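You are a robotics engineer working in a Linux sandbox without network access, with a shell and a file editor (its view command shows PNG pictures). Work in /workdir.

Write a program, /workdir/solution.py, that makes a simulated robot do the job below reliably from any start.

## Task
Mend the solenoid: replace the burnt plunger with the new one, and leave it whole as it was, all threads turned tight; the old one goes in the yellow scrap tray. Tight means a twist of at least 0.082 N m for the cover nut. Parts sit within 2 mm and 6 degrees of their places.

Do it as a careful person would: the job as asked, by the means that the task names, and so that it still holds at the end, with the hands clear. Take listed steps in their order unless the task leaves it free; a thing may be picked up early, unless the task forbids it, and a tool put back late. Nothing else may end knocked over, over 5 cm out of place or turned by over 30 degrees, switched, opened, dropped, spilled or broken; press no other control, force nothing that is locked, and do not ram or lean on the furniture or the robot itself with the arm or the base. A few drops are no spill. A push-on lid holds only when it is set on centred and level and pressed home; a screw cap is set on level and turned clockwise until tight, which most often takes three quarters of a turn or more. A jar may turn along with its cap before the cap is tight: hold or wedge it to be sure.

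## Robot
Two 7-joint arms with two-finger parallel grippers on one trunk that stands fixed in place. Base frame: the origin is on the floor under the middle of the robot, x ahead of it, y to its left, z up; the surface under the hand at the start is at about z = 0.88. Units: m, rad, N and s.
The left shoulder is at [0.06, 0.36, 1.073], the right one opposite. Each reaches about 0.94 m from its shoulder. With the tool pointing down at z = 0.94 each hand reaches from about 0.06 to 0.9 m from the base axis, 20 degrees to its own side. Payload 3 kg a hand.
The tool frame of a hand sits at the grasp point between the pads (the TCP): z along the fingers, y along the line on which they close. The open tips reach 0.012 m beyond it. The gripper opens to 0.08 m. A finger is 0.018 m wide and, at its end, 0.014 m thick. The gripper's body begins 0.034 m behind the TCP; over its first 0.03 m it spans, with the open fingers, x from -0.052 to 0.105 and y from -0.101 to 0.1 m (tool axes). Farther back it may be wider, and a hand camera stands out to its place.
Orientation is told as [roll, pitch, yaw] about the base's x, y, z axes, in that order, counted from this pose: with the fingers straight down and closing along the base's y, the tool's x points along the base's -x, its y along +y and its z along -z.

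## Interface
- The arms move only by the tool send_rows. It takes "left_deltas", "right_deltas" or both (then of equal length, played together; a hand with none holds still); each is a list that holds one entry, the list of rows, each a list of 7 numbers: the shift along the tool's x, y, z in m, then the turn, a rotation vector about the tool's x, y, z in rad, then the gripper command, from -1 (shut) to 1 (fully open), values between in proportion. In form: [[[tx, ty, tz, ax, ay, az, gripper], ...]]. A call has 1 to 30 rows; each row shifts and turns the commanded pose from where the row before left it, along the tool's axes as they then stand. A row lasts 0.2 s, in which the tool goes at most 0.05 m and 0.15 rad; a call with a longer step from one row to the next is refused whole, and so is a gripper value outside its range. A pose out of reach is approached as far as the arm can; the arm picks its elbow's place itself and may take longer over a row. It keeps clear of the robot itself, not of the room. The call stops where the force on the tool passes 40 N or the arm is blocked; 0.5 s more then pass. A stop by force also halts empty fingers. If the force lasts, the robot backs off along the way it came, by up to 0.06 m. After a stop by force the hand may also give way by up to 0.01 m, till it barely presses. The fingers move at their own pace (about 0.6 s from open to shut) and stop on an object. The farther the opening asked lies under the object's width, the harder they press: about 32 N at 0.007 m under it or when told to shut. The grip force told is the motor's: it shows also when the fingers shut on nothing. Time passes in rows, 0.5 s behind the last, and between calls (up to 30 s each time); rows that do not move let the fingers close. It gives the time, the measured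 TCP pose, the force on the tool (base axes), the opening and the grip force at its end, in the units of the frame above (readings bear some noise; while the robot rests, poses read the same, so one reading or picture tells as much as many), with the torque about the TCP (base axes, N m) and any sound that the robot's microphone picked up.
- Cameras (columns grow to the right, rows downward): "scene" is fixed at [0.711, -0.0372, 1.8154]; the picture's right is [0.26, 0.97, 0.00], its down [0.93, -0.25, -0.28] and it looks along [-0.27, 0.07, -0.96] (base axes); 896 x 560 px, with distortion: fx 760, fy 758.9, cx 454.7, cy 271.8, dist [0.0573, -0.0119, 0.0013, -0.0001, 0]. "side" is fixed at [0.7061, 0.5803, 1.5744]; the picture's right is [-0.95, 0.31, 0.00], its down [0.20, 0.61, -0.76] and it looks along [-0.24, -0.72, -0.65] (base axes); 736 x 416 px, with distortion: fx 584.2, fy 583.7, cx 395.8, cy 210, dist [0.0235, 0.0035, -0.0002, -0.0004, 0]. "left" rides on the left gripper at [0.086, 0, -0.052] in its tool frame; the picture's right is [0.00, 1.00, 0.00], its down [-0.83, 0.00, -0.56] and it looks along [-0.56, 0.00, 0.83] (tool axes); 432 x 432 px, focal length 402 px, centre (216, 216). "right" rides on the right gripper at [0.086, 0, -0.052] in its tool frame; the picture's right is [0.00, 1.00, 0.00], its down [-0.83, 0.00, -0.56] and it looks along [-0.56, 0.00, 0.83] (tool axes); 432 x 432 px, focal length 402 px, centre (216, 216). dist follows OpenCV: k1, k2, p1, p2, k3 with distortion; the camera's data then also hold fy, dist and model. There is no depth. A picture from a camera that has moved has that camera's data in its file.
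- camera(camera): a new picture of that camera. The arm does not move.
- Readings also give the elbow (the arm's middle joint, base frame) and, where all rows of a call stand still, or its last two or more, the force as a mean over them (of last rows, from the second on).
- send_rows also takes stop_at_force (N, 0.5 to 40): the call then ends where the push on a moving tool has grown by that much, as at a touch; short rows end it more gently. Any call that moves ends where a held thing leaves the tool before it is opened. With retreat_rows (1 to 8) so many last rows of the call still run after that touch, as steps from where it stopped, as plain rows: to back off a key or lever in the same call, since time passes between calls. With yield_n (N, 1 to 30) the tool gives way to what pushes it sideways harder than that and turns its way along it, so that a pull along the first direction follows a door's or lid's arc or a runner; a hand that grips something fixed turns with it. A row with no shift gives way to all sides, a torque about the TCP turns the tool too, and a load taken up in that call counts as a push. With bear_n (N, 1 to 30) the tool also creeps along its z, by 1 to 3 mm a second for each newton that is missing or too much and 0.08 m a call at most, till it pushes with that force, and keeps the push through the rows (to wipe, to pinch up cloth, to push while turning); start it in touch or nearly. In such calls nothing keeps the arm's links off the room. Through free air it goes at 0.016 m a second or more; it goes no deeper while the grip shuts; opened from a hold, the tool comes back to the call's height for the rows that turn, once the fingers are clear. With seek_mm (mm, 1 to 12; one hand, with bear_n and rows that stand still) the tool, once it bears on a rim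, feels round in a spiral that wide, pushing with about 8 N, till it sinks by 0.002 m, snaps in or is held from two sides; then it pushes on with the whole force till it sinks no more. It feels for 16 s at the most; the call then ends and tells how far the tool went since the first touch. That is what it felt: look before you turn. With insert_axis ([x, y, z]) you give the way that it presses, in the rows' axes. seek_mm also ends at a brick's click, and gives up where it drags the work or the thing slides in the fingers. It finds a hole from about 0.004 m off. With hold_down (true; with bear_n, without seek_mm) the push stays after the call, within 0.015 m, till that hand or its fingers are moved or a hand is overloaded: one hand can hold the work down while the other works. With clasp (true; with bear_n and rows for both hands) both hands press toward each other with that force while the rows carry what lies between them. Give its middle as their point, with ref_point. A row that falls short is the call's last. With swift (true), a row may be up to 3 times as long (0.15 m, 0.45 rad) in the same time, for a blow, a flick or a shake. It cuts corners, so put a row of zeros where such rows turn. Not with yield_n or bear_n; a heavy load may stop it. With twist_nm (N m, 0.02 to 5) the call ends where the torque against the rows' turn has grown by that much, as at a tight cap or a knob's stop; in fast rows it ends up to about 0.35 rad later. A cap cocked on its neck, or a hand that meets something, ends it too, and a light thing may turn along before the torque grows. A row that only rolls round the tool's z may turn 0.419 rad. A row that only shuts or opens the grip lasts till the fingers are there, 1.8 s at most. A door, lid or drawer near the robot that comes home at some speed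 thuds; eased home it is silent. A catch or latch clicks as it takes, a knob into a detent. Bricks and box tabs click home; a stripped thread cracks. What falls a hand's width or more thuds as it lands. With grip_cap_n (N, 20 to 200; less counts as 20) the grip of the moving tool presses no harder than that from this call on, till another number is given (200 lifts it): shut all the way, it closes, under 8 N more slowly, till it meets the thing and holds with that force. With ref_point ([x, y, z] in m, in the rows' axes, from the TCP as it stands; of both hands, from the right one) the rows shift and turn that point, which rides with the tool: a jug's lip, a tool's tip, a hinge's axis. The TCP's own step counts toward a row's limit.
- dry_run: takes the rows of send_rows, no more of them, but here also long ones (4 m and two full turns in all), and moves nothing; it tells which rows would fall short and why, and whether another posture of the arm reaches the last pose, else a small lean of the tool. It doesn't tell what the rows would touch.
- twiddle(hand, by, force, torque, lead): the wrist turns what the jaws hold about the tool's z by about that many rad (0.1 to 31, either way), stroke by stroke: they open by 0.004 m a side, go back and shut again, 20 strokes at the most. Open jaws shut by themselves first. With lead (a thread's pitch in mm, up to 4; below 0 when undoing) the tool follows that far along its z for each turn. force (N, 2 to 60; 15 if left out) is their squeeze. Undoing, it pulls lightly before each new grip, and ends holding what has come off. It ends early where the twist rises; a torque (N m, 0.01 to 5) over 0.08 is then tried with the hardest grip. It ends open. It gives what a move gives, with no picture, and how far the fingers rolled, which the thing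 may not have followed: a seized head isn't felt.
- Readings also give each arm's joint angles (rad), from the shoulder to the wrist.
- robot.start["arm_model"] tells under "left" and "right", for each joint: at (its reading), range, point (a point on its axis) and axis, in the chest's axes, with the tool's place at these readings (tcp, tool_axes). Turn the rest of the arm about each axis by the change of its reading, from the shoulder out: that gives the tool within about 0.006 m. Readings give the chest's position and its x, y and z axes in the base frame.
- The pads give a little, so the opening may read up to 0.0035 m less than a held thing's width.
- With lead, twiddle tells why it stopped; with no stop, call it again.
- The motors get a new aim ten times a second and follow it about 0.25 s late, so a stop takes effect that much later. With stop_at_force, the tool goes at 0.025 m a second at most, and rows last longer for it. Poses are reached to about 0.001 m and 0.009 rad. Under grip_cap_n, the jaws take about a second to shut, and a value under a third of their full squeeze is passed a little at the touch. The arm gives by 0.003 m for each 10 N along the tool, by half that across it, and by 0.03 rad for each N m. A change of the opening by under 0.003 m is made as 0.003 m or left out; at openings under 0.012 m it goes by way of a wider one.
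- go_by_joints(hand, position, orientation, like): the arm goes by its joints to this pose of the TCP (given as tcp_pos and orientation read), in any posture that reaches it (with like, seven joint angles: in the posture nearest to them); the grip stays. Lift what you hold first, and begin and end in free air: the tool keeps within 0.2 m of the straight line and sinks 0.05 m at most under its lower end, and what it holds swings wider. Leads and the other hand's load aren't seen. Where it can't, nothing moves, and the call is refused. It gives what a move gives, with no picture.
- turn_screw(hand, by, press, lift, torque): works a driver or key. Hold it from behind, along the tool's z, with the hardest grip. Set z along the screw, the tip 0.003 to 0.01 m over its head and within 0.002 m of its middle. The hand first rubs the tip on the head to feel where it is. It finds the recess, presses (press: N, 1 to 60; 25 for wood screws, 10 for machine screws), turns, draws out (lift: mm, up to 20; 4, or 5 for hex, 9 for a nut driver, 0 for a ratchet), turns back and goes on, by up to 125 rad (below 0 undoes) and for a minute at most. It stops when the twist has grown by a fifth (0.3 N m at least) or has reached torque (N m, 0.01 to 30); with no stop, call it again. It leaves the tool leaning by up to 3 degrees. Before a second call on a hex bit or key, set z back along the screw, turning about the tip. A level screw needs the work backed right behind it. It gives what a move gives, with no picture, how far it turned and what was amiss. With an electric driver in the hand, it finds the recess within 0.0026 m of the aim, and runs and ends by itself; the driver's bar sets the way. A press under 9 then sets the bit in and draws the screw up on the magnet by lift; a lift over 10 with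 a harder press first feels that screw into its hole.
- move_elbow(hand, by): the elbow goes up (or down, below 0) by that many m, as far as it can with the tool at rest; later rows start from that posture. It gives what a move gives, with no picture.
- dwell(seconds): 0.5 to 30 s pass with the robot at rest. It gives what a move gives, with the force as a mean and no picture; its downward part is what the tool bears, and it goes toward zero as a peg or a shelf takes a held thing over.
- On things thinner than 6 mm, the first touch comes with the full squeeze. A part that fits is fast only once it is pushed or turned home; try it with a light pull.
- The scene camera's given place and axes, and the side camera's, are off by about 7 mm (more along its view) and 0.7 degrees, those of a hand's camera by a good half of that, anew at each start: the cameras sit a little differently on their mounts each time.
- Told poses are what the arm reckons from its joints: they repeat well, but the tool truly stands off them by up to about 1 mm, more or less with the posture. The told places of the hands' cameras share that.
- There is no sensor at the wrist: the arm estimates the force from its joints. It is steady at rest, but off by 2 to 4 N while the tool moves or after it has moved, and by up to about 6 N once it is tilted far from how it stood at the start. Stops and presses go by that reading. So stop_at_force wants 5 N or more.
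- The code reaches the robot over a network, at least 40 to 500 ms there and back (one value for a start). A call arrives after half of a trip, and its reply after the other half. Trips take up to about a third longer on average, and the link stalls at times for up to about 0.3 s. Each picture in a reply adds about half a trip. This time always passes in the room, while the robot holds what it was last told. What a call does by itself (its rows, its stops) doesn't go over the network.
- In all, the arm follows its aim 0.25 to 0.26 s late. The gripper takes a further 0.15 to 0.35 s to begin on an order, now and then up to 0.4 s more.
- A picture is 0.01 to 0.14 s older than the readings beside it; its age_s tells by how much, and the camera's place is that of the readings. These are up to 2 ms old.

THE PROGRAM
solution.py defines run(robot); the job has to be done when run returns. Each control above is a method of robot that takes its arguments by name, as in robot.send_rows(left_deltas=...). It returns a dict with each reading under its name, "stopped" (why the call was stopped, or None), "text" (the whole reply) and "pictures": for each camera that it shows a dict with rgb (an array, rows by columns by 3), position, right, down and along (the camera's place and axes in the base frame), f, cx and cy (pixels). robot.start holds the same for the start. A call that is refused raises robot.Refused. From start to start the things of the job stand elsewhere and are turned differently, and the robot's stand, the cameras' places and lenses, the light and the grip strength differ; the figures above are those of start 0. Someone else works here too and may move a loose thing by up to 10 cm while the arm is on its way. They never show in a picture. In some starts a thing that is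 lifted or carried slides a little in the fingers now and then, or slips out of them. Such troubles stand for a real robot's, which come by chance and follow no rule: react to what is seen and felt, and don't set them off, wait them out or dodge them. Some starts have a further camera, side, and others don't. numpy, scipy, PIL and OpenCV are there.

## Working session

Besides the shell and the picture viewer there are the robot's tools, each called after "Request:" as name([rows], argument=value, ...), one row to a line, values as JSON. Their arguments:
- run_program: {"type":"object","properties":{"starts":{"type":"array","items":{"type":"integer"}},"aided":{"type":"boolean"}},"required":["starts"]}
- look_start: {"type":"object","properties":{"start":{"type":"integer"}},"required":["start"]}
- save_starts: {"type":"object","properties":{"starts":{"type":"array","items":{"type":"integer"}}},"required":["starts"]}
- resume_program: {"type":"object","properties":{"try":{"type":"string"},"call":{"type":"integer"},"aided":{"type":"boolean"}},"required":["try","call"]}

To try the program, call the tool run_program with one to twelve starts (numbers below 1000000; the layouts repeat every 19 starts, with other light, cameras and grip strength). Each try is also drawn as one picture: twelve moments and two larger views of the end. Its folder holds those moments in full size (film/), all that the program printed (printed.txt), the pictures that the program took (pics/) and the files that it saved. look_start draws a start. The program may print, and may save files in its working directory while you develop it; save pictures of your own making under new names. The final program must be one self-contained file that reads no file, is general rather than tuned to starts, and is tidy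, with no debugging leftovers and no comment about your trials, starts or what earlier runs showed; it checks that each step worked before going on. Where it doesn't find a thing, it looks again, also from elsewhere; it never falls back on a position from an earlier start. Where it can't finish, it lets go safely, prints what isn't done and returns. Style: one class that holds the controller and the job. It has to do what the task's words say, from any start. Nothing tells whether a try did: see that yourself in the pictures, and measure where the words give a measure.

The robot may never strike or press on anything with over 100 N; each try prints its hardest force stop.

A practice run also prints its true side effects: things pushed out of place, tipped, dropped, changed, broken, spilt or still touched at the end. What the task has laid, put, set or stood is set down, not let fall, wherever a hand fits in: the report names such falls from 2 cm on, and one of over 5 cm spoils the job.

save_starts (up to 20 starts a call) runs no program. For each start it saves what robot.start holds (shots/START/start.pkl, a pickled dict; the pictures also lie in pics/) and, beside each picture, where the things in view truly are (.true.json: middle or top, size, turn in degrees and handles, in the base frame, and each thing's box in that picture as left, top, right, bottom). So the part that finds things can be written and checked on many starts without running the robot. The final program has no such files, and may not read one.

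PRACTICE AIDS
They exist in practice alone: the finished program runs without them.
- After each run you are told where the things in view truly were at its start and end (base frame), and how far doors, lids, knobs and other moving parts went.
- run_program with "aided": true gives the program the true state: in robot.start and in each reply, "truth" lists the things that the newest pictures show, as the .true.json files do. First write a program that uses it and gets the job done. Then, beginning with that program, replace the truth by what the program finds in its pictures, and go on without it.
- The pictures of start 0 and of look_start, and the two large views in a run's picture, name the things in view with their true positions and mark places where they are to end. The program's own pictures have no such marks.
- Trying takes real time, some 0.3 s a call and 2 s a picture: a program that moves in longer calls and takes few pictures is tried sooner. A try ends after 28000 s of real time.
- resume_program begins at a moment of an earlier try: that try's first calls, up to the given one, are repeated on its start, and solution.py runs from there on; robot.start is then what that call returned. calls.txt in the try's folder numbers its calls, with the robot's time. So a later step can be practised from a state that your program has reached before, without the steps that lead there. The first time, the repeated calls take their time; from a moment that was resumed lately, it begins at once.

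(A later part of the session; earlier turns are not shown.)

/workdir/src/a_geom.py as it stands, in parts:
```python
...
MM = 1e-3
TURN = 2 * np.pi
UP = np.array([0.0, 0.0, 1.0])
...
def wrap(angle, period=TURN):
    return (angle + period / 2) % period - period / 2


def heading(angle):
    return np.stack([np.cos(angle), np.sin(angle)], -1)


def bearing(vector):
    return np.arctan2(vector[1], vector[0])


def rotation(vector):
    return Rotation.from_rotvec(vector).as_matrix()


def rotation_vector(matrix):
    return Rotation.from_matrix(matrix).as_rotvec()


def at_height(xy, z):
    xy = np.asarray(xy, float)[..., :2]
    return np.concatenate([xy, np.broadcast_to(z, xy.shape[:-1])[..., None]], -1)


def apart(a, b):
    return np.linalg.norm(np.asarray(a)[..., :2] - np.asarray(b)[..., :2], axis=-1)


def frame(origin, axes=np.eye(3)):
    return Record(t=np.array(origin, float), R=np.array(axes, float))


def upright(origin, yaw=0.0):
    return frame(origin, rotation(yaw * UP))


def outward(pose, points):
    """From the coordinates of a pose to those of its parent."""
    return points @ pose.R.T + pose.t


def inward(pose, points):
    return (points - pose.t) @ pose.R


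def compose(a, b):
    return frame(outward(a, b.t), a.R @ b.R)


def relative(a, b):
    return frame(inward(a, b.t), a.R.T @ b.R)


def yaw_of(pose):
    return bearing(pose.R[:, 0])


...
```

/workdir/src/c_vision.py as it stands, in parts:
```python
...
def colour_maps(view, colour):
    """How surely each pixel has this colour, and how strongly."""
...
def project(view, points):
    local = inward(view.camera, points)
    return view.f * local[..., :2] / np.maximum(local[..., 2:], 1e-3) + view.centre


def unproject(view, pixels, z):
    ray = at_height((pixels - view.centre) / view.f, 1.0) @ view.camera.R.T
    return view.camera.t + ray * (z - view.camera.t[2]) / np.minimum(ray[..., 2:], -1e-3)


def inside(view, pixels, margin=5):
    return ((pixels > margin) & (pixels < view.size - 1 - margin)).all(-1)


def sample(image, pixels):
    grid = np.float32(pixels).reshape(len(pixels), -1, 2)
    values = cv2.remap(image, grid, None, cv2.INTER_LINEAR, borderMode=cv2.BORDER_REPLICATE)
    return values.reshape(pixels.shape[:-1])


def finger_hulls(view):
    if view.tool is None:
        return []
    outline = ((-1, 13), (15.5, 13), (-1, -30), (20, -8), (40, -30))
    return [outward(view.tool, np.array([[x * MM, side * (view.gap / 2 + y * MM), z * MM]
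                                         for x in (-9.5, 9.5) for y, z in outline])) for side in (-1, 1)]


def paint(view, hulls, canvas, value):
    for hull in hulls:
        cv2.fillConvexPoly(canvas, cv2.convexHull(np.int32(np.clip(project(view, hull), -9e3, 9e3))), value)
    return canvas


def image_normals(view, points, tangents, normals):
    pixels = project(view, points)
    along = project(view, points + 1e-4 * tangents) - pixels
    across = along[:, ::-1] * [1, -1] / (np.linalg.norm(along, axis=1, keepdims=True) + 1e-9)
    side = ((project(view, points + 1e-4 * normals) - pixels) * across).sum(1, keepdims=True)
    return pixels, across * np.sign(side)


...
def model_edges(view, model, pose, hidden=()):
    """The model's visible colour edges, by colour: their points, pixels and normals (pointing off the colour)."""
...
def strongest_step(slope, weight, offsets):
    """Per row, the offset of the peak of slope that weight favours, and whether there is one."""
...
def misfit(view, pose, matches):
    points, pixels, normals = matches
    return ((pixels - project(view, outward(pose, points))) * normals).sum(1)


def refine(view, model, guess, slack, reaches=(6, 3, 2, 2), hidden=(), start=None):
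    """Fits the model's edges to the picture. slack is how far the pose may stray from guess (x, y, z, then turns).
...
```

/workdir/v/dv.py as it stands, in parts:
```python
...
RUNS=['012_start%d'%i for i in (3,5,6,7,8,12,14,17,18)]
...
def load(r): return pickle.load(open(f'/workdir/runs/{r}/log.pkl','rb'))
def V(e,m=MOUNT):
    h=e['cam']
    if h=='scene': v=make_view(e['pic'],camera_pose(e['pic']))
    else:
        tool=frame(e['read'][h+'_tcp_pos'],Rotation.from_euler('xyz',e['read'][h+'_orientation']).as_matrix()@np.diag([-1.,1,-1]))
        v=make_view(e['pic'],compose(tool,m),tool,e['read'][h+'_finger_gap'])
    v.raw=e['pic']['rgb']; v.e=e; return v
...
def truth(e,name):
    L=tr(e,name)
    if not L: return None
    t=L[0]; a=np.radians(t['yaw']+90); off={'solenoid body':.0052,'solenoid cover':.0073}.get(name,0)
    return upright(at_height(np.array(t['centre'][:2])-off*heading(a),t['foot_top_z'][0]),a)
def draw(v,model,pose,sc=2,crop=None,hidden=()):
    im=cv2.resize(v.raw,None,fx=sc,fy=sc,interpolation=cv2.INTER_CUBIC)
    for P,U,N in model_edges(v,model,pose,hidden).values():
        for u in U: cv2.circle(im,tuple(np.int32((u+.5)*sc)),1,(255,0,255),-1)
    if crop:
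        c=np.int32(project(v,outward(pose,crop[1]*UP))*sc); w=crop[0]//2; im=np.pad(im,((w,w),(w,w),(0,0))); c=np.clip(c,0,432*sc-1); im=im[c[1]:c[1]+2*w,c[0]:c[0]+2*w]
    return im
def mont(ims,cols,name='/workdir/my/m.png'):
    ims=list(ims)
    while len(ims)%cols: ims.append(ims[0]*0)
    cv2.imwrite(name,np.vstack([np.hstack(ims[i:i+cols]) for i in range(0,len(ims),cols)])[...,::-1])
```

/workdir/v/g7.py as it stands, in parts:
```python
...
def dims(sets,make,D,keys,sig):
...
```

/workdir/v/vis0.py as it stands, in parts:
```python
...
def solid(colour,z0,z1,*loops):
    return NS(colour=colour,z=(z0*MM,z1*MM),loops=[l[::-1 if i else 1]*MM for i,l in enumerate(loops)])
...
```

View /workdir/my/m.png

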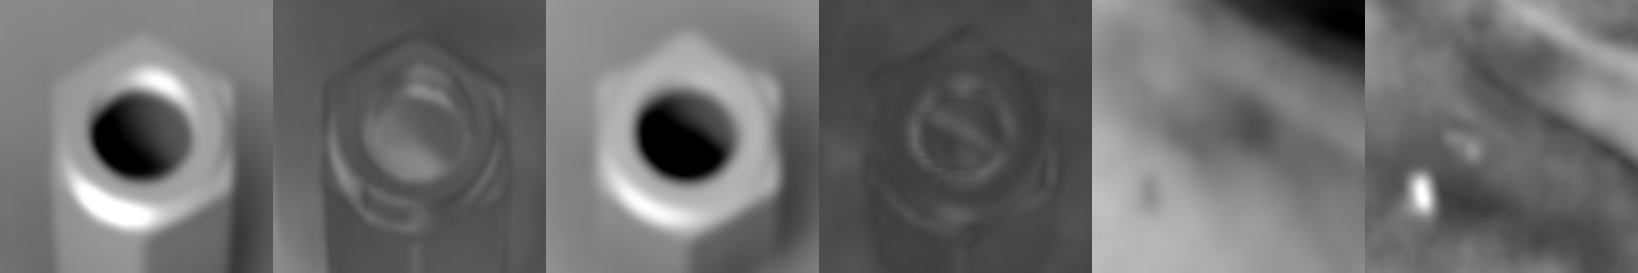

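```bash
cd /workdir/src && cat > b_parts.py <<'E'

# ---------------------------------------------------------------- the parts, as stacks of prisms (sizes in mm)

STUDS = 38.45 * heading(np.arange(3) * TURN / 3)


def circle(radius, centre=(0, 0)):
    return radius * heading(np.linspace(0, TURN, int(np.clip(4 * radius, 20, 72)), endpoint=False)) + centre


def evenly(loop, count):
    length = np.r_[0, np.cumsum(apart(loop[1:], loop[:-1]))]
    marks = np.linspace(0, length[-1], count, endpoint=False)
    return np.c_[np.interp(marks, length, loop[:, 0]), np.interp(marks, length, loop[:, 1])]


def lugged(radius, tip, taper):
    """A disc with a tapered lug round each stud."""
    angles, flanks = np.linspace(0, TURN, 1441), np.radians(np.linspace(taper - 90, 90 - taper, 61))
    slant = np.maximum(np.cos(wrap(angles, TURN / 3)[:, None] - flanks), 1e-6)
    lug = ((STUDS[0, 0] * np.cos(flanks) + tip) / slant).min(1)
    return evenly(np.maximum(radius, lug)[:, None] * heading(angles), 150)


def oblong(length, width, corner=8):
    directions = heading(np.linspace(0.01, TURN + 0.01, 41))
    return evenly(corner * directions + np.sign(directions) * [length / 2 - corner, width / 2 - corner], 120)


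def prism(colour, bottom, top, outline, *holes, measured=True):
    return Record(colour=colour, z=np.array([bottom, top]) * MM, measured=measured and colour != 'grey',
                  loops=[outline * MM] + [hole[::-1] * MM for hole in holes])


def unmeasured(model):
    return [Record(**{**vars(solid), 'measured': False}) for solid in model]


def cover_model(z, holes):
    return [prism('gold', z, z + 3, lugged(31.3, 7.7, 18.6), *[circle(3.5, stud) for stud in STUDS if holes]),
            prism('gold', z + 3, z + 15, circle(22.5)), prism('gold', z + 15, z + 18, circle(19.8))]


def plunger_model(colour):
    return [prism('grey', 0, 36.8, circle(10)), prism(colour, 36.8, 40, circle(18.6)),
            prism('steel', 40, 41.1, circle(8.75)), prism('grey', 41.1, 62, circle(6))]


def stud_model(z, bare):
    """The three studs above a face at height z; those that aren't bare carry a nut."""
    model = []
    for number, stud in enumerate(STUDS):
        if number in bare:
            model += [prism('grey', z, z + 4, circle(3.6, stud)), prism('steel', z + 4, 92.3, circle(3.1, stud)),
                      prism('steel', 92.3, 93.5, circle(2.3, stud))]
        else:
            model.append(prism('grey', z, 94, circle(7.2, stud)))
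    return model


def part(name, colour, model, centre, period=None, **handling):
    """centre is the height of the coloured patch by which the part is first spotted."""
    return Record(name=name, colour=colour, model=model, centre=centre * MM, period=period, **handling)


SEAL_MODEL = [prism('grey', 40, 72, lugged(31.5, 7.5, 20), circle(24)),
              prism('blue', 72, 77, lugged(33.35, 7.85, 21.6), circle(23.6))]
OPEN = part('solenoid', 'blue', SEAL_MODEL + unmeasured(stud_model(77, range(3))), 75, TURN / 3)
CLOSED = part('solenoid', 'gold', SEAL_MODEL + cover_model(77, False) + stud_model(80, ()), 85, TURN / 3)
TRAY = part('scrap tray', 'yellow', [prism('yellow', 0, 25, oblong(110, 85)), prism('yellow', 25, 28, oblong(115, 90))], 14, np.pi)
COVER = part('cover', 'gold', cover_model(0, True), 7, TURN / 3)
SHIELD = part('arc shield', 'red', [prism('red', 0, 1.2, circle(20.9)), prism('red', 1.2, 18.7, circle(9.3))], 5)
NEW = part('new plunger', 'orange', plunger_model('orange'), 40)

E
cat > d_find.py <<'E'

# ---------------------------------------------------------------- finding things

def standing_slack(kind, height=0.002):
    return np.array([0.01, 0.01, height, 1e-3, 1e-3, 0.2 if kind.period else 1e-3])


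def line_up(view, kind, guess, hidden=(), reach=36):
    """Turns and shifts the model over the picture until its outline runs along the part's colour, then fits it."""
    shifts = np.dstack(np.meshgrid(*[np.arange(-reach, reach + 1, 2.0)] * 2)).reshape(-1, 1, 2)
    best, start = 0.0, None
    for yaw in np.arange(0, kind.period, np.pi / 21) if kind.period else [0.0]:
        pose = frame(guess.t, guess.R @ rotation(yaw * UP))
        score, count = np.zeros(len(shifts)), 0
        for colour, (_, pixels, normals) in model_edges(view, kind.model, pose, hidden).items():
            sure, pixels, normals = colour_maps(view, colour)[0], pixels[::2], normals[::2]
            score += (sample(sure, pixels + shifts - 2.5 * normals) - sample(sure, pixels + shifts + 2.5 * normals)).sum(1)
            count += len(pixels)
        if score.max() / max(count, 20) > best:
            best, middle = score.max() / max(count, 20), outward(pose, kind.centre * UP)
            moved = unproject(view, project(view, middle) + shifts[score.argmax(), 0], middle[2])
            start = frame(pose.t + moved - middle, pose.R)
    return start and refine(view, kind.model, start, standing_slack(kind), hidden=hidden)


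def find_part(view, kind, table, hidden=()):
    """The places in the picture where such a part may stand on the table, the best fit first."""
    mask = cv2.morphologyEx(np.uint8(colour_maps(view, kind.colour)[0] > 0.5), cv2.MORPH_CLOSE, np.ones((3, 3)))
    _, _, stats, centres = cv2.connectedComponentsWithStats(mask)
    points = unproject(view, centres[1:], table + kind.centre)
    area = stats[1:, cv2.CC_STAT_AREA] * (inward(view.camera, points)[:, 2] / view.f) ** 2
    share = area / max(cv2.contourArea(np.float32(solid.loops[0])) for solid in kind.model if solid.colour == kind.colour)
    likely = [i for i in np.argsort(np.abs(np.log(share / 0.8)))[:6] if 0.12 < share[i] < 6 and stats[i + 1, cv2.CC_STAT_AREA] > 60]
    fits = [line_up(view, kind, frame(at_height(points[i], table)), hidden) for i in likely]
    return sorted((fit for fit in fits if fit), key=lambda fit: -fit.quality)


NUT_TOP = 11 * MM
NUT_CELL = 0.2 * MM


def plane_patch(view, pose, half, cell):
    """The log brightness of a square of the pose's xy plane; rows run along its x."""
    marks = np.arange(-round(half / cell), round(half / cell) + 1) * cell
    pixels = project(view, outward(pose, at_height(np.dstack(np.meshgrid(marks, marks, indexing='ij')), 0.0)))
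    return np.float32(np.log(sample(view.grey, pixels) + 15)), marks, pixels


def nut_pattern(cell):
    """A nut's end face, with the camera toward the last rows: a dark hole, a light ring and a gleaming chamfer."""
    marks = np.arange(-round(7 * MM / cell), round(7 * MM / cell) + 1) * cell / MM
    x, y = np.meshgrid(marks, marks, indexing='ij')
    r = np.hypot(x, y) + 1e-6
    pattern = np.select([r < 3.25, r < 5.0, r < 6.2], [-1.0, 0.45, 0.2 + 0.7 * np.maximum(x / r, 0)], 0.0)
    return cv2.GaussianBlur(np.float32(pattern), (0, 0), max(0.3 * MM / cell, 0.5))


def facing_camera(view, point):
    return upright(point, bearing(view.camera.t - point))


def nut_near(view, top, reach):
    """The middle of the upper face of a standing nut within reach of top, and how well it fits the pattern."""
    plane, pattern = facing_camera(view, top), nut_pattern(NUT_CELL)
    patch, marks, _ = plane_patch(view, plane, reach + 7 * MM, NUT_CELL)
    score = cv2.matchTemplate(patch, pattern, cv2.TM_CCOEFF_NORMED)
    peak = np.array(np.unravel_index(score.argmax(), score.shape)) + len(pattern) // 2
    return outward(plane, at_height(marks[peak], 0.0)), score.max()


def nut_yaw(view, top):
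    """The direction of a corner of a standing nut, from its six sides and the edges between them."""
    def contrast(points, tangents, normals):
        pixels, across = image_normals(view, points, tangents, normals)
        return np.log((sample(view.grey, (pixels + across)[None]) + 15) / (sample(view.grey, (pixels - across)[None]) + 15)).mean()

    def score(yaw):
        toward, total, steps = bearing(view.camera.t - top), 0.0, np.linspace(-1, 1, 7)[:, None]
        for corner in yaw + np.arange(6) * TURN / 6:
            out, side = at_height(heading(corner), 0.0), at_height(heading(corner + TURN / 12), 0.0)
            if np.cos(corner - toward) > -0.45:
                total += abs(contrast(top + 6.85 * MM * out + (3 * steps - 5.5) * MM * UP, UP, at_height(heading(toward + np.pi / 2), 0.0))) ** 0.5
            if np.cos(corner + TURN / 12 - toward) < 0:
                total += abs(contrast(top + (6 * side + 2.6 * steps * np.cross(UP, side) - 0.4 * UP) * MM, np.cross(UP, side), side)) ** 0.5
        return total

    return max(np.arange(0, TURN / 6, TURN / 144), key=score)


def find_nuts(view, table, centre, reach):
    """The nuts that stand on the table within reach of centre, the best fit first."""
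    plane, cell = facing_camera(view, at_height(centre, table + NUT_TOP)), 0.6 * MM
    patch, marks, pixels = plane_patch(view, plane, reach + 7 * MM, cell)
    pattern = nut_pattern(cell)
    rim = len(pattern) // 2
    score = cv2.matchTemplate(patch, pattern, cv2.TM_CCOEFF_NORMED) * inside(view, pixels, 10)[rim:-rim, rim:-rim]
    peaks = np.argwhere((score > 0.5) & (score == cv2.dilate(score, np.ones_like(pattern, np.uint8))))
    nuts = []
    for peak in sorted(peaks, key=lambda peak: -score[tuple(peak)])[:12]:
        top, quality = nut_near(view, outward(plane, at_height(marks[peak + rim], 0.0)), 1.5 * MM)
        if quality > 0.62:
            nuts.append(upright(top - NUT_TOP * UP, nut_yaw(view, top)))
            nuts[-1].quality = quality
    return sorted(nuts, key=lambda nut: -nut.quality)


# ---------------------------------------------------------------- the hand camera's mount

def finger_marks(gap):
    """Points on the fingers in tool axes, and the normals of their edges: pad against backing, and the tips."""
    seams = [[8.5, side * (gap / 2 / MM + 9.44), z, 0, side, 0] for side in (-1, 1) for z in np.linspace(-4, 8, 10)]
    tips = [[8.5, side * (gap / 2 / MM + y), 10.45, 0, 0, 1] for side in (-1, 1) for y in np.linspace(3, 12.5, 10)]
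    marks = np.array(seams + tips)
    return marks[:, :3] * MM, marks[:, 3:]


def finger_slopes(view, mount, shifts, offsets):
    """For each shift of the mount and each finger mark, the steepness of the picture at these offsets across the edge."""
    points, normals = finger_marks(view.gap)
    held = Record(**{**vars(view), 'camera': mount})
    _, across = image_normals(held, points, np.cross(normals, [1, 0, 0]), normals)
    pixels = project(held, points - shifts[:, None])
    spots = pixels[:, :, None] + offsets[:, None] * across[:, None]
    slope = sample(view.grey, spots + across[:, None]) - sample(view.grey, spots - across[:, None])
    return np.where(normals[:, 2:] > 0, np.abs(slope), slope) * inside(view, pixels)[..., None], pixels, across


def mount_by_fingers(views, mount):
    """Shifts the mount until the fingers appear where they are in all the pictures."""
    for span, count in ((0.012, 25), (0.0012, 13)):
        shifts = np.stack(np.meshgrid(*[np.linspace(-span, span, count)] * 3), -1).reshape(-1, 3)
        slopes = [finger_slopes(view, mount, shifts, np.arange(-1.0, 2) * (span > 0.005) * 1.5)[0].max(2) for view in views]
        mount = frame(mount.t + shifts[np.sqrt(np.clip(slopes, 0, 60)).sum((0, 2)).argmax()], mount.R)
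    return mount


def mount_by_solenoid(views, fits, mount):
    """Adjusts the mount so that the fingers and the solenoid agree in all views; gives the mount and the solenoid."""
    fingers, offsets = [], np.arange(-3, 3.1, 0.5)
    for view in views:
        slope, pixels, across = finger_slopes(view, mount, np.zeros((1, 3)), offsets)
        shift, found = strongest_step(slope[0], 0.4, offsets)
        fingers.append((finger_marks(view.gap)[0][found], (pixels[0] + shift[:, None] * across)[found], across[found]))

    def unpack(x):
        return compose(mount, frame(x[:3], rotation(x[3:6]))), upright(fits[0].t + x[6:9], yaw_of(fits[0]) + x[9])

    def errors(x):
        trial, solenoid = unpack(x)
        parts = [x[:3] / 0.003, x[3:6] / 0.006, x[10:] / (0.25 * MM)]
        for view, fit, marks, stray in zip(views, fits, fingers, x[10:].reshape(-1, 3)):
            seen = Record(**{**vars(view), 'camera': compose(view.tool, trial)})
            turned = upright(solenoid.t + stray, yaw_of(fit) + wrap(yaw_of(solenoid) - yaw_of(fit), TURN / 3))
            pixels = np.r_[misfit(seen, turned, fit.matches), misfit(seen, view.tool, marks) / 0.7]
            parts.append(pixels / (1 + (pixels / 1.5) ** 2) ** 0.25)
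        return np.concatenate(parts)

    return unpack(least_squares(errors, np.zeros(10 + 3 * len(views)), x_scale=MM).x)


# ---------------------------------------------------------------- free room on the table

MAP_CELL = 2 * MM


def map_table(views, table, centre, half=0.5):
    """Marks as bare those cells of the table's plane that are grey and look alike from one view to the next."""
    marks = np.arange(-half, half, MAP_CELL)
    cells = np.dstack(np.meshgrid(marks, marks, indexing='ij')) + centre[:2]
    grains, seen, grey = [], [], []
    for view in views:
        pixels = project(view, at_height(cells, table))
        shade = sample(cv2.GaussianBlur(np.log(view.grey + 10), (0, 0), 0.7), pixels)
        grains.append(shade - cv2.GaussianBlur(shade, (0, 0), 3))
        unhidden = cv2.erode(paint(view, finger_hulls(view), np.ones_like(view.grey), 0), np.ones((15, 15)))
        seen.append(inside(view, pixels, 8) & (sample(unhidden, pixels) > 0.5))
        grey.append(sample(view.hsv[1], pixels) < 0.22)
    votes, voters = np.zeros(cells.shape[:2]), np.zeros(cells.shape[:2])
    for i in range(len(views)):
        for j in range(i):
            both, energy = (cv2.GaussianBlur(m, (0, 0), 4) for m in (2 * grains[i] * grains[j], grains[i] ** 2 + grains[j] ** 2))
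            votes += seen[i] & seen[j] & grey[i] & grey[j] & (both > 0.55 * energy)
            voters += seen[i] & seen[j]
    bare = cv2.medianBlur(np.uint8((voters > 0) & (votes > 0.4 * voters)), 5)
    bare = cv2.morphologyEx(bare, cv2.MORPH_OPEN, np.ones((9, 9)))
    # What lies between the robot and the table's near edge is open air.
    sector = np.int32((np.arctan2(cells[..., 1], cells[..., 0]) + np.pi) / 0.02)
    distance, edge = apart(cells, np.zeros(2)), np.full(sector.max() + 1, np.inf)
    np.minimum.at(edge, sector[bare > 0], distance[bare > 0])
    air = (distance < edge[sector] + 0.01) & np.isfinite(edge[sector])
    return Record(cells=cells, bare=bare > 0, blocked=(bare == 0) & ~air,
                  room=cv2.distanceTransform(np.pad(bare, 1), cv2.DIST_L2, 5)[1:-1, 1:-1] * MAP_CELL)

E
cd /workdir/v && cat > t1.py <<'E'
from dv import *
import time
# scene + far views
for s in range(19):
    o=pickle.load(open(f'../shots/{s}/start.pkl','rb')); import json,glob
    e=dict(cam='scene',pic=o['pictures']['scene'],truth=json.load(open(glob.glob(f'../shots/{s}/pics/*scene.true.json')[0]))); 
    if isinstance(e['truth'],dict): e['truth']=e['truth'].get('things',e['truth'])
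    v=V(e); out=[]; t0=time.time()
    for k,n in((CLOSED,'solenoid body'),(NEW,'new plunger'),(TRAY,'yellow scrap tray')):
        F=find_part(v,k,.88); g=truth(e,n)
        out.append(' '.join('%.2f(%s)'%(f.quality,'%.0f'%(apart(f.t,g.t)*1e3) if g else '?') for f in F[:3]).ljust(30)+('' if g else 'hid'))
    print(s,*out,'%.1f'%(time.time()-t0),sep=' | ')
E
python3 t1.py
```

```text
0 | 0.73(9) 0.23(219)              | 1.00(11) 0.23(103) 0.20(205)   | 0.82(13)                       | 0.2
1 | 0.86(10) 0.32(242)             | 1.00(9) 0.27(159) 0.26(126)    | 0.49(10)                       | 0.3
2 | 0.85(5) 0.27(292)              | 0.99(6) 0.29(194) 0.24(125)    | 0.98(9)                        | 0.2
3 | 0.77(10) 0.23(257)             | 0.98(9) 0.26(131)              | 0.84(9)                        | 0.2
4 | 0.88(15) 0.18(268)             | 1.00(18) 0.22(139)             | 0.50(22)                       | 0.2
5 | 0.81(6) 0.24(217)              | 1.00(5) 0.24(125) 0.24(278)    | 0.99(4)                        | 0.2
6 | 0.83(23) 0.26(194)             | 1.00(24) 0.23(334)             | 1.00(23)                       | 0.2
7 | 0.87(9) 0.26(162)              | 1.00(10) 0.19(324) 0.17(178)   | 1.00(12)                       | 0.2
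8 | 0.91(8) 0.32(303)              | 1.00(9) 0.27(104) 0.26(82)     | 0.93(12)                       | 0.2
9 | 0.84(21) 0.17(306)             | 1.00(20) 0.25(83)              | 0.60(21)                       | 0.2
10 | 0.87(11) 0.20(243)             | 1.00(10) 0.27(296) 0.24(110)   | 0.98(10)                       | 0.2
11 | 0.76(14) 0.22(289)             | 1.00(15) 0.22(155) 0.13(163)   | 0.45(19)                       | 0.2
12 | 0.76(14) 0.24(315)             | 0.78(15) 0.22(117)             | 0.52(13)                       | 0.2
13 | 0.89(14) 0.25(283)             | 0.99(16) 0.17(212)             | 0.47(14)                       | 0.2
14 | 0.82(5) 0.26(410)              | 1.00(6) 0.22(93)               | 1.00(8)                        | 0.2
15 | 0.83(7) 0.22(236)              | 1.00(7) 0.22(255)              | 0.97(6)                        | 0.2
16 | 0.86(1) 0.22(399)              | 1.00(2) 0.26(120) 0.20(173)    | 0.78(4)                        | 0.3
17 | 0.96(8) 0.16(240)              | 0.94(10) 0.33(251) 0.25(170)   | 0.58(13)                       | 0.3
18 | 0.78(9) 0.25(269)              | 1.00(7) 0.23(151) 0.22(505)    | 0.81(9)                        | 0.3
```

```bash
cd /workdir/v && cat > t2.py <<'E'
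from dv import *
import time,collections
M={}; Q=collections.defaultdict(list)
for r in RUNS:
    log=load(r); t0=time.time(); E=[log[i] for i in(1,3,4,5,6,14,15)]
    m=mount_by_fingers([V(e) for e in E],MOUNT); vs=[V(e,m) for e in E]; fits=[find_part(v,CLOSED,.88)[0] for v in vs]
    m2,sol=mount_by_solenoid(vs,fits,m); d=relative(mount(r),m2); d1=relative(mount(r),m); M[r]=m2
    print(r,'fingers',d1.t*1e3,'final',d.t*1e3,np.degrees(rotation_vector(d.R)),'table %.4f'%sol.t[2],np.round([f.quality for f in fits],2),'%.1f'%(time.time()-t0))
    for e in log[14:]:
        tag=e['tag']; v=None
        for k,n,tags in((COVER,'solenoid cover',('left solenoid cover','far solenoid cover','over solenoid cover')),(SHIELD,'arc shield',('left arc shield','far arc shield','over arc shield')),(NEW,'new plunger',('far new plunger','over new plunger')),(TRAY,'yellow scrap tray',('carried burnt plunger','left burnt plunger')),(OPEN,'solenoid body',('far burnt plunger','placed new plunger','placed arc shield','carried new plunger')),(CLOSED,'solenoid body',('far stud','over stud','undo','placed solenoid cover','screw'))):
            g=truth(e,n)
            if tag in tags and g and g.t[2]<.885:
                v=v or V(e,m2); F=find_part(v,k,sol.t[2]); f=F[0] if F else None
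                Q[k.name,tag].append([f.quality,F[1].quality if len(F)>1 and apart(F[1].t,f.t)>.01 else 0,apart(f.t,g.t)*1e3,(f.t[2]-.88)*1e3,np.degrees(wrap(yaw_of(f)-yaw_of(g),TURN/3)) if k.period==TURN/3 else 0] if f else [0,0,99,0,0])
pickle.dump({r:vars(m) for r,m in M.items()},open('mounts.pkl','wb'))
for k,a in Q.items(): a=np.array(a); print(k,len(a),'q',np.percentile(a[:,0],[0,15,50]),'2nd %.2f'%a[:,1].max(),'err',np.percentile(a[:,2],[50,85,100]),'dz %.2f %.2f'%(np.median(a[:,3]),a[:,3].std()),'yaw %.1f'%abs(a[:,4]).max())
E
time python3 t2.py
```

```text
012_start3 fingers [ 0.12  0.2  -0.36] final [0.1  0.03 0.12] [ 0.01 -0.06  0.01] table 0.8799 [0.93 0.95 0.82 0.94 0.76 0.96 0.94] 1.8
012_start5 fingers [ 0.43  0.34 -0.55] final [ 0.15  0.03 -0.03] [ 0.02 -0.05  0.04] table 0.8800 [0.9  0.94 0.93 0.95 0.9  0.93 0.91] 1.7
012_start6 fingers [ 0.03 -0.85 -0.11] final [ 0.05 -0.07  0.03] [-0.03 -0.03  0.05] table 0.8810 [0.95 0.97 0.96 0.12 0.86 0.97 0.85] 1.9
012_start7 fingers [  2.03  -3.77 -13.94] final [ 0.66 -1.91 -1.73] [-0.79 -0.12 -0.03] table 0.8814 [0.96 0.94 0.92 0.89 0.85 0.85 0.22] 1.8
012_start8 fingers [ 0.68 -0.13 -0.37] final [ 0.01  0.06 -0.04] [ 0.05 -0.01 -0.02] table 0.8797 [0.95 0.96 0.96 0.93 0.85 0.89 0.81] 1.7
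012_start12 fingers [-0.26 -0.03 -0.45] final [0.2  0.05 0.02] [ 0.03 -0.06  0.07] table 0.8799 [0.95 0.95 0.94 0.92 0.76 0.91 0.3 ] 1.7
012_start14 fingers [ -2.09  -5.68 -13.1 ] final [-0.01 -0.45 -0.49] [-0.16 -0.03  0.06] table 0.8801 [0.9  0.76 0.92 0.92 0.9  0.85 0.22] 1.7
012_start17 fingers [  3.98  -6.33 -20.26] final [ 0.78 -1.32 -1.63] [-0.44 -0.17  0.03] table 0.8797 [0.87 0.4  0.56 0.95 0.32 0.78 0.14] 1.9
012_start18 fingers [-0.04  0.32 -1.2 ] final [ 0.03  0.08 -0.03] [ 0.05 -0.02  0.02] table 0.8800 [0.95 0.93 0.93 0.97 0.9  0.95 0.94] 1.7
('solenoid', 'far stud') 25 q [0.85 0.91 0.95] 2nd 0.26 err [0.66 1.24 2.57] dz -0.07 0.59 yaw 0.6
('solenoid', 'over stud') 25 q [0.05 0.31 0.9 ] 2nd 0.09 err [ 0.61  2.02 12.31] dz 0.02 1.02 yaw 22.7
('solenoid', 'undo') 96 q [0.   0.08 0.61] 2nd 0.20 err [ 0.99 15.44 99.  ] dz -0.39 0.57 yaw 31.0
('cover', 'left solenoid cover') 8 q [0.91 0.93 0.98] 2nd 0.00 err [0.51 0.85 2.06] dz 0.00 0.53 yaw 0.5
('arc shield', 'left arc shield') 8 q [1. 1. 1.] 2nd 0.00 err [0.63 1.1  2.24] dz -0.21 0.48 yaw 0.0
('solenoid', 'far burnt plunger') 8 q [0.97 0.97 0.98] 2nd 0.33 err [0.72 1.3  2.13] dz 0.06 0.55 yaw 0.5
('scrap tray', 'carried burnt plunger') 7 q [0.32 0.34 0.37] 2nd 0.00 err [ 4.44 19.81 19.98] dz 0.02 0.74 yaw 0.0
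('scrap tray', 'left burnt plunger') 7 q [0.32 0.49 0.52] 2nd 0.00 err [ 2.71 19.53 19.79] dz -0.10 0.61 yaw 0.0
('new plunger', 'far new plunger') 7 q [1. 1. 1.] 2nd 0.28 err [0.65 0.99 1.8 ] dz -0.23 0.65 yaw 0.0
('new plunger', 'over new plunger') 8 q [0.65 0.77 0.95] 2nd 0.18 err [0.65 2.04 4.65] dz -0.77 0.56 yaw 0.0
('solenoid', 'carried new plunger') 7 q [0.86 0.86 0.87] 2nd 0.48 err [0.96 1.07 1.37] dz 0.44 0.56 yaw 0.7
('solenoid', 'placed new plunger') 7 q [0.08 0.26 0.96] 2nd 0.00 err [ 1.41  7.24 43.73] dz 0.13 0.58 yaw 25.9
('arc shield', 'far arc shield') 7 q [0.77 0.98 1.  ] 2nd 0.00 err [0.47 0.82 1.07] dz -0.02 0.55 yaw 0.0
('arc shield', 'over arc shield') 7 q [0.46 0.95 1.  ] 2nd 0.00 err [0.79 1.64 1.99] dz -0.08 0.46 yaw 0.0
('solenoid', 'placed arc shield') 6 q [0.29 0.76 0.97] 2nd 0.00 err [1.03 2.1  2.6 ] dz 0.10 0.75 yaw 0.8
('cover', 'far solenoid cover') 6 q [0.97 0.97 0.99] 2nd 0.00 err [0.58 0.88 1.54] dz 0.48 0.50 yaw 0.5
('cover', 'over solenoid cover') 6 q [0.91 0.92 0.95] 2nd 0.00 err [0.6  1.47 2.3 ] dz 0.29 0.51 yaw 0.5
('solenoid', 'placed solenoid cover') 6 q [0.31 0.37 0.7 ] 2nd 0.29 err [1.2  2.52 2.61] dz 0.17 1.15 yaw 1.1
('solenoid', 'screw') 24 q [0.   0.06 0.35] 2nd 0.00 err [ 2.1 17.4 99. ] dz -0.32 0.87 yaw 40.7
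real	0m37.489s
user	0m39.695s
sys	0m0.999s
```

```bash
cd /workdir/v && cat > t3.py <<'E'
from dv import *
import g7
for r in RUNS:
    log=load(r); E=[e for e in log if e['tag']=='far stud'][:2]+[e for e in log if e['tag'] in('left solenoid cover','far solenoid cover')][:2]
    m=mount_by_fingers([V(e) for e in E],MOUNT); print(r,len(E),relative(mount(r),m).t*1e3)
S=[]
for r in RUNS:
    for e in load(r)[1:]:
        g=truth(e,'yellow scrap tray')
        if g and e['tag'] in('survey','calib','left burnt plunger'):
            v=V(e,mount(r)); g=upright(g.t,yaw_of(g)-np.pi/2)
            if inside(v,project(v,g.t),60): S.append([v,g])
def tray(D): return [prism('yellow',0,14,oblong(D['l0'],D['w0'],D['c0'])),prism('yellow',14,D['h'],oblong(D['l'],D['w'],D['c']))]
D=dict(l0=108,w0=84,c0=8,l=114,w=89,c=8,h=28); print(len(S))
for i in range(2): D=g7.dims(S,tray,D,list(D),np.array([.003,.003,.0003,.002,.002,.1]))
mont([draw(s[0],tray(D),s[2],1) for s in S[:8]],4)
E
python3 t3.py
```

```text
012_start3 4 [0.12 0.42 0.03]
012_start5 4 [0.43 0.44 0.01]
012_start6 4 [ 0.03 -0.68 -0.  ]
012_start7 1 [-0.51  0.18  0.15]
012_start8 4 [ 0.48 -0.01 -0.54]
012_start12 4 [-0.26  0.29  0.5 ]
012_start14 4 [ 0.27 -0.64  0.62]
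012_start17 4 [-0.33 -0.06  0.45]
012_start18 4 [-0.04  0.47 -0.37]
13
{'l0': 111.56, 'w0': 87.88, 'c0': 6.89, 'l': 114.99, 'w': 89.85, 'c': 6.18, 'h': 26.95} q [0.66 0.71 0.78 0.83] dz -0.027441885087093203 0.40667375632082253
{'l0': 113.85, 'w0': 88.62, 'c0': 6.32, 'l': 115.22, 'w': 90.19, 'c': 6.21, 'h': 26.33} q [0.71 0.78 0.79 0.92] dz -0.011303348871031325 0.43325184676896134
```

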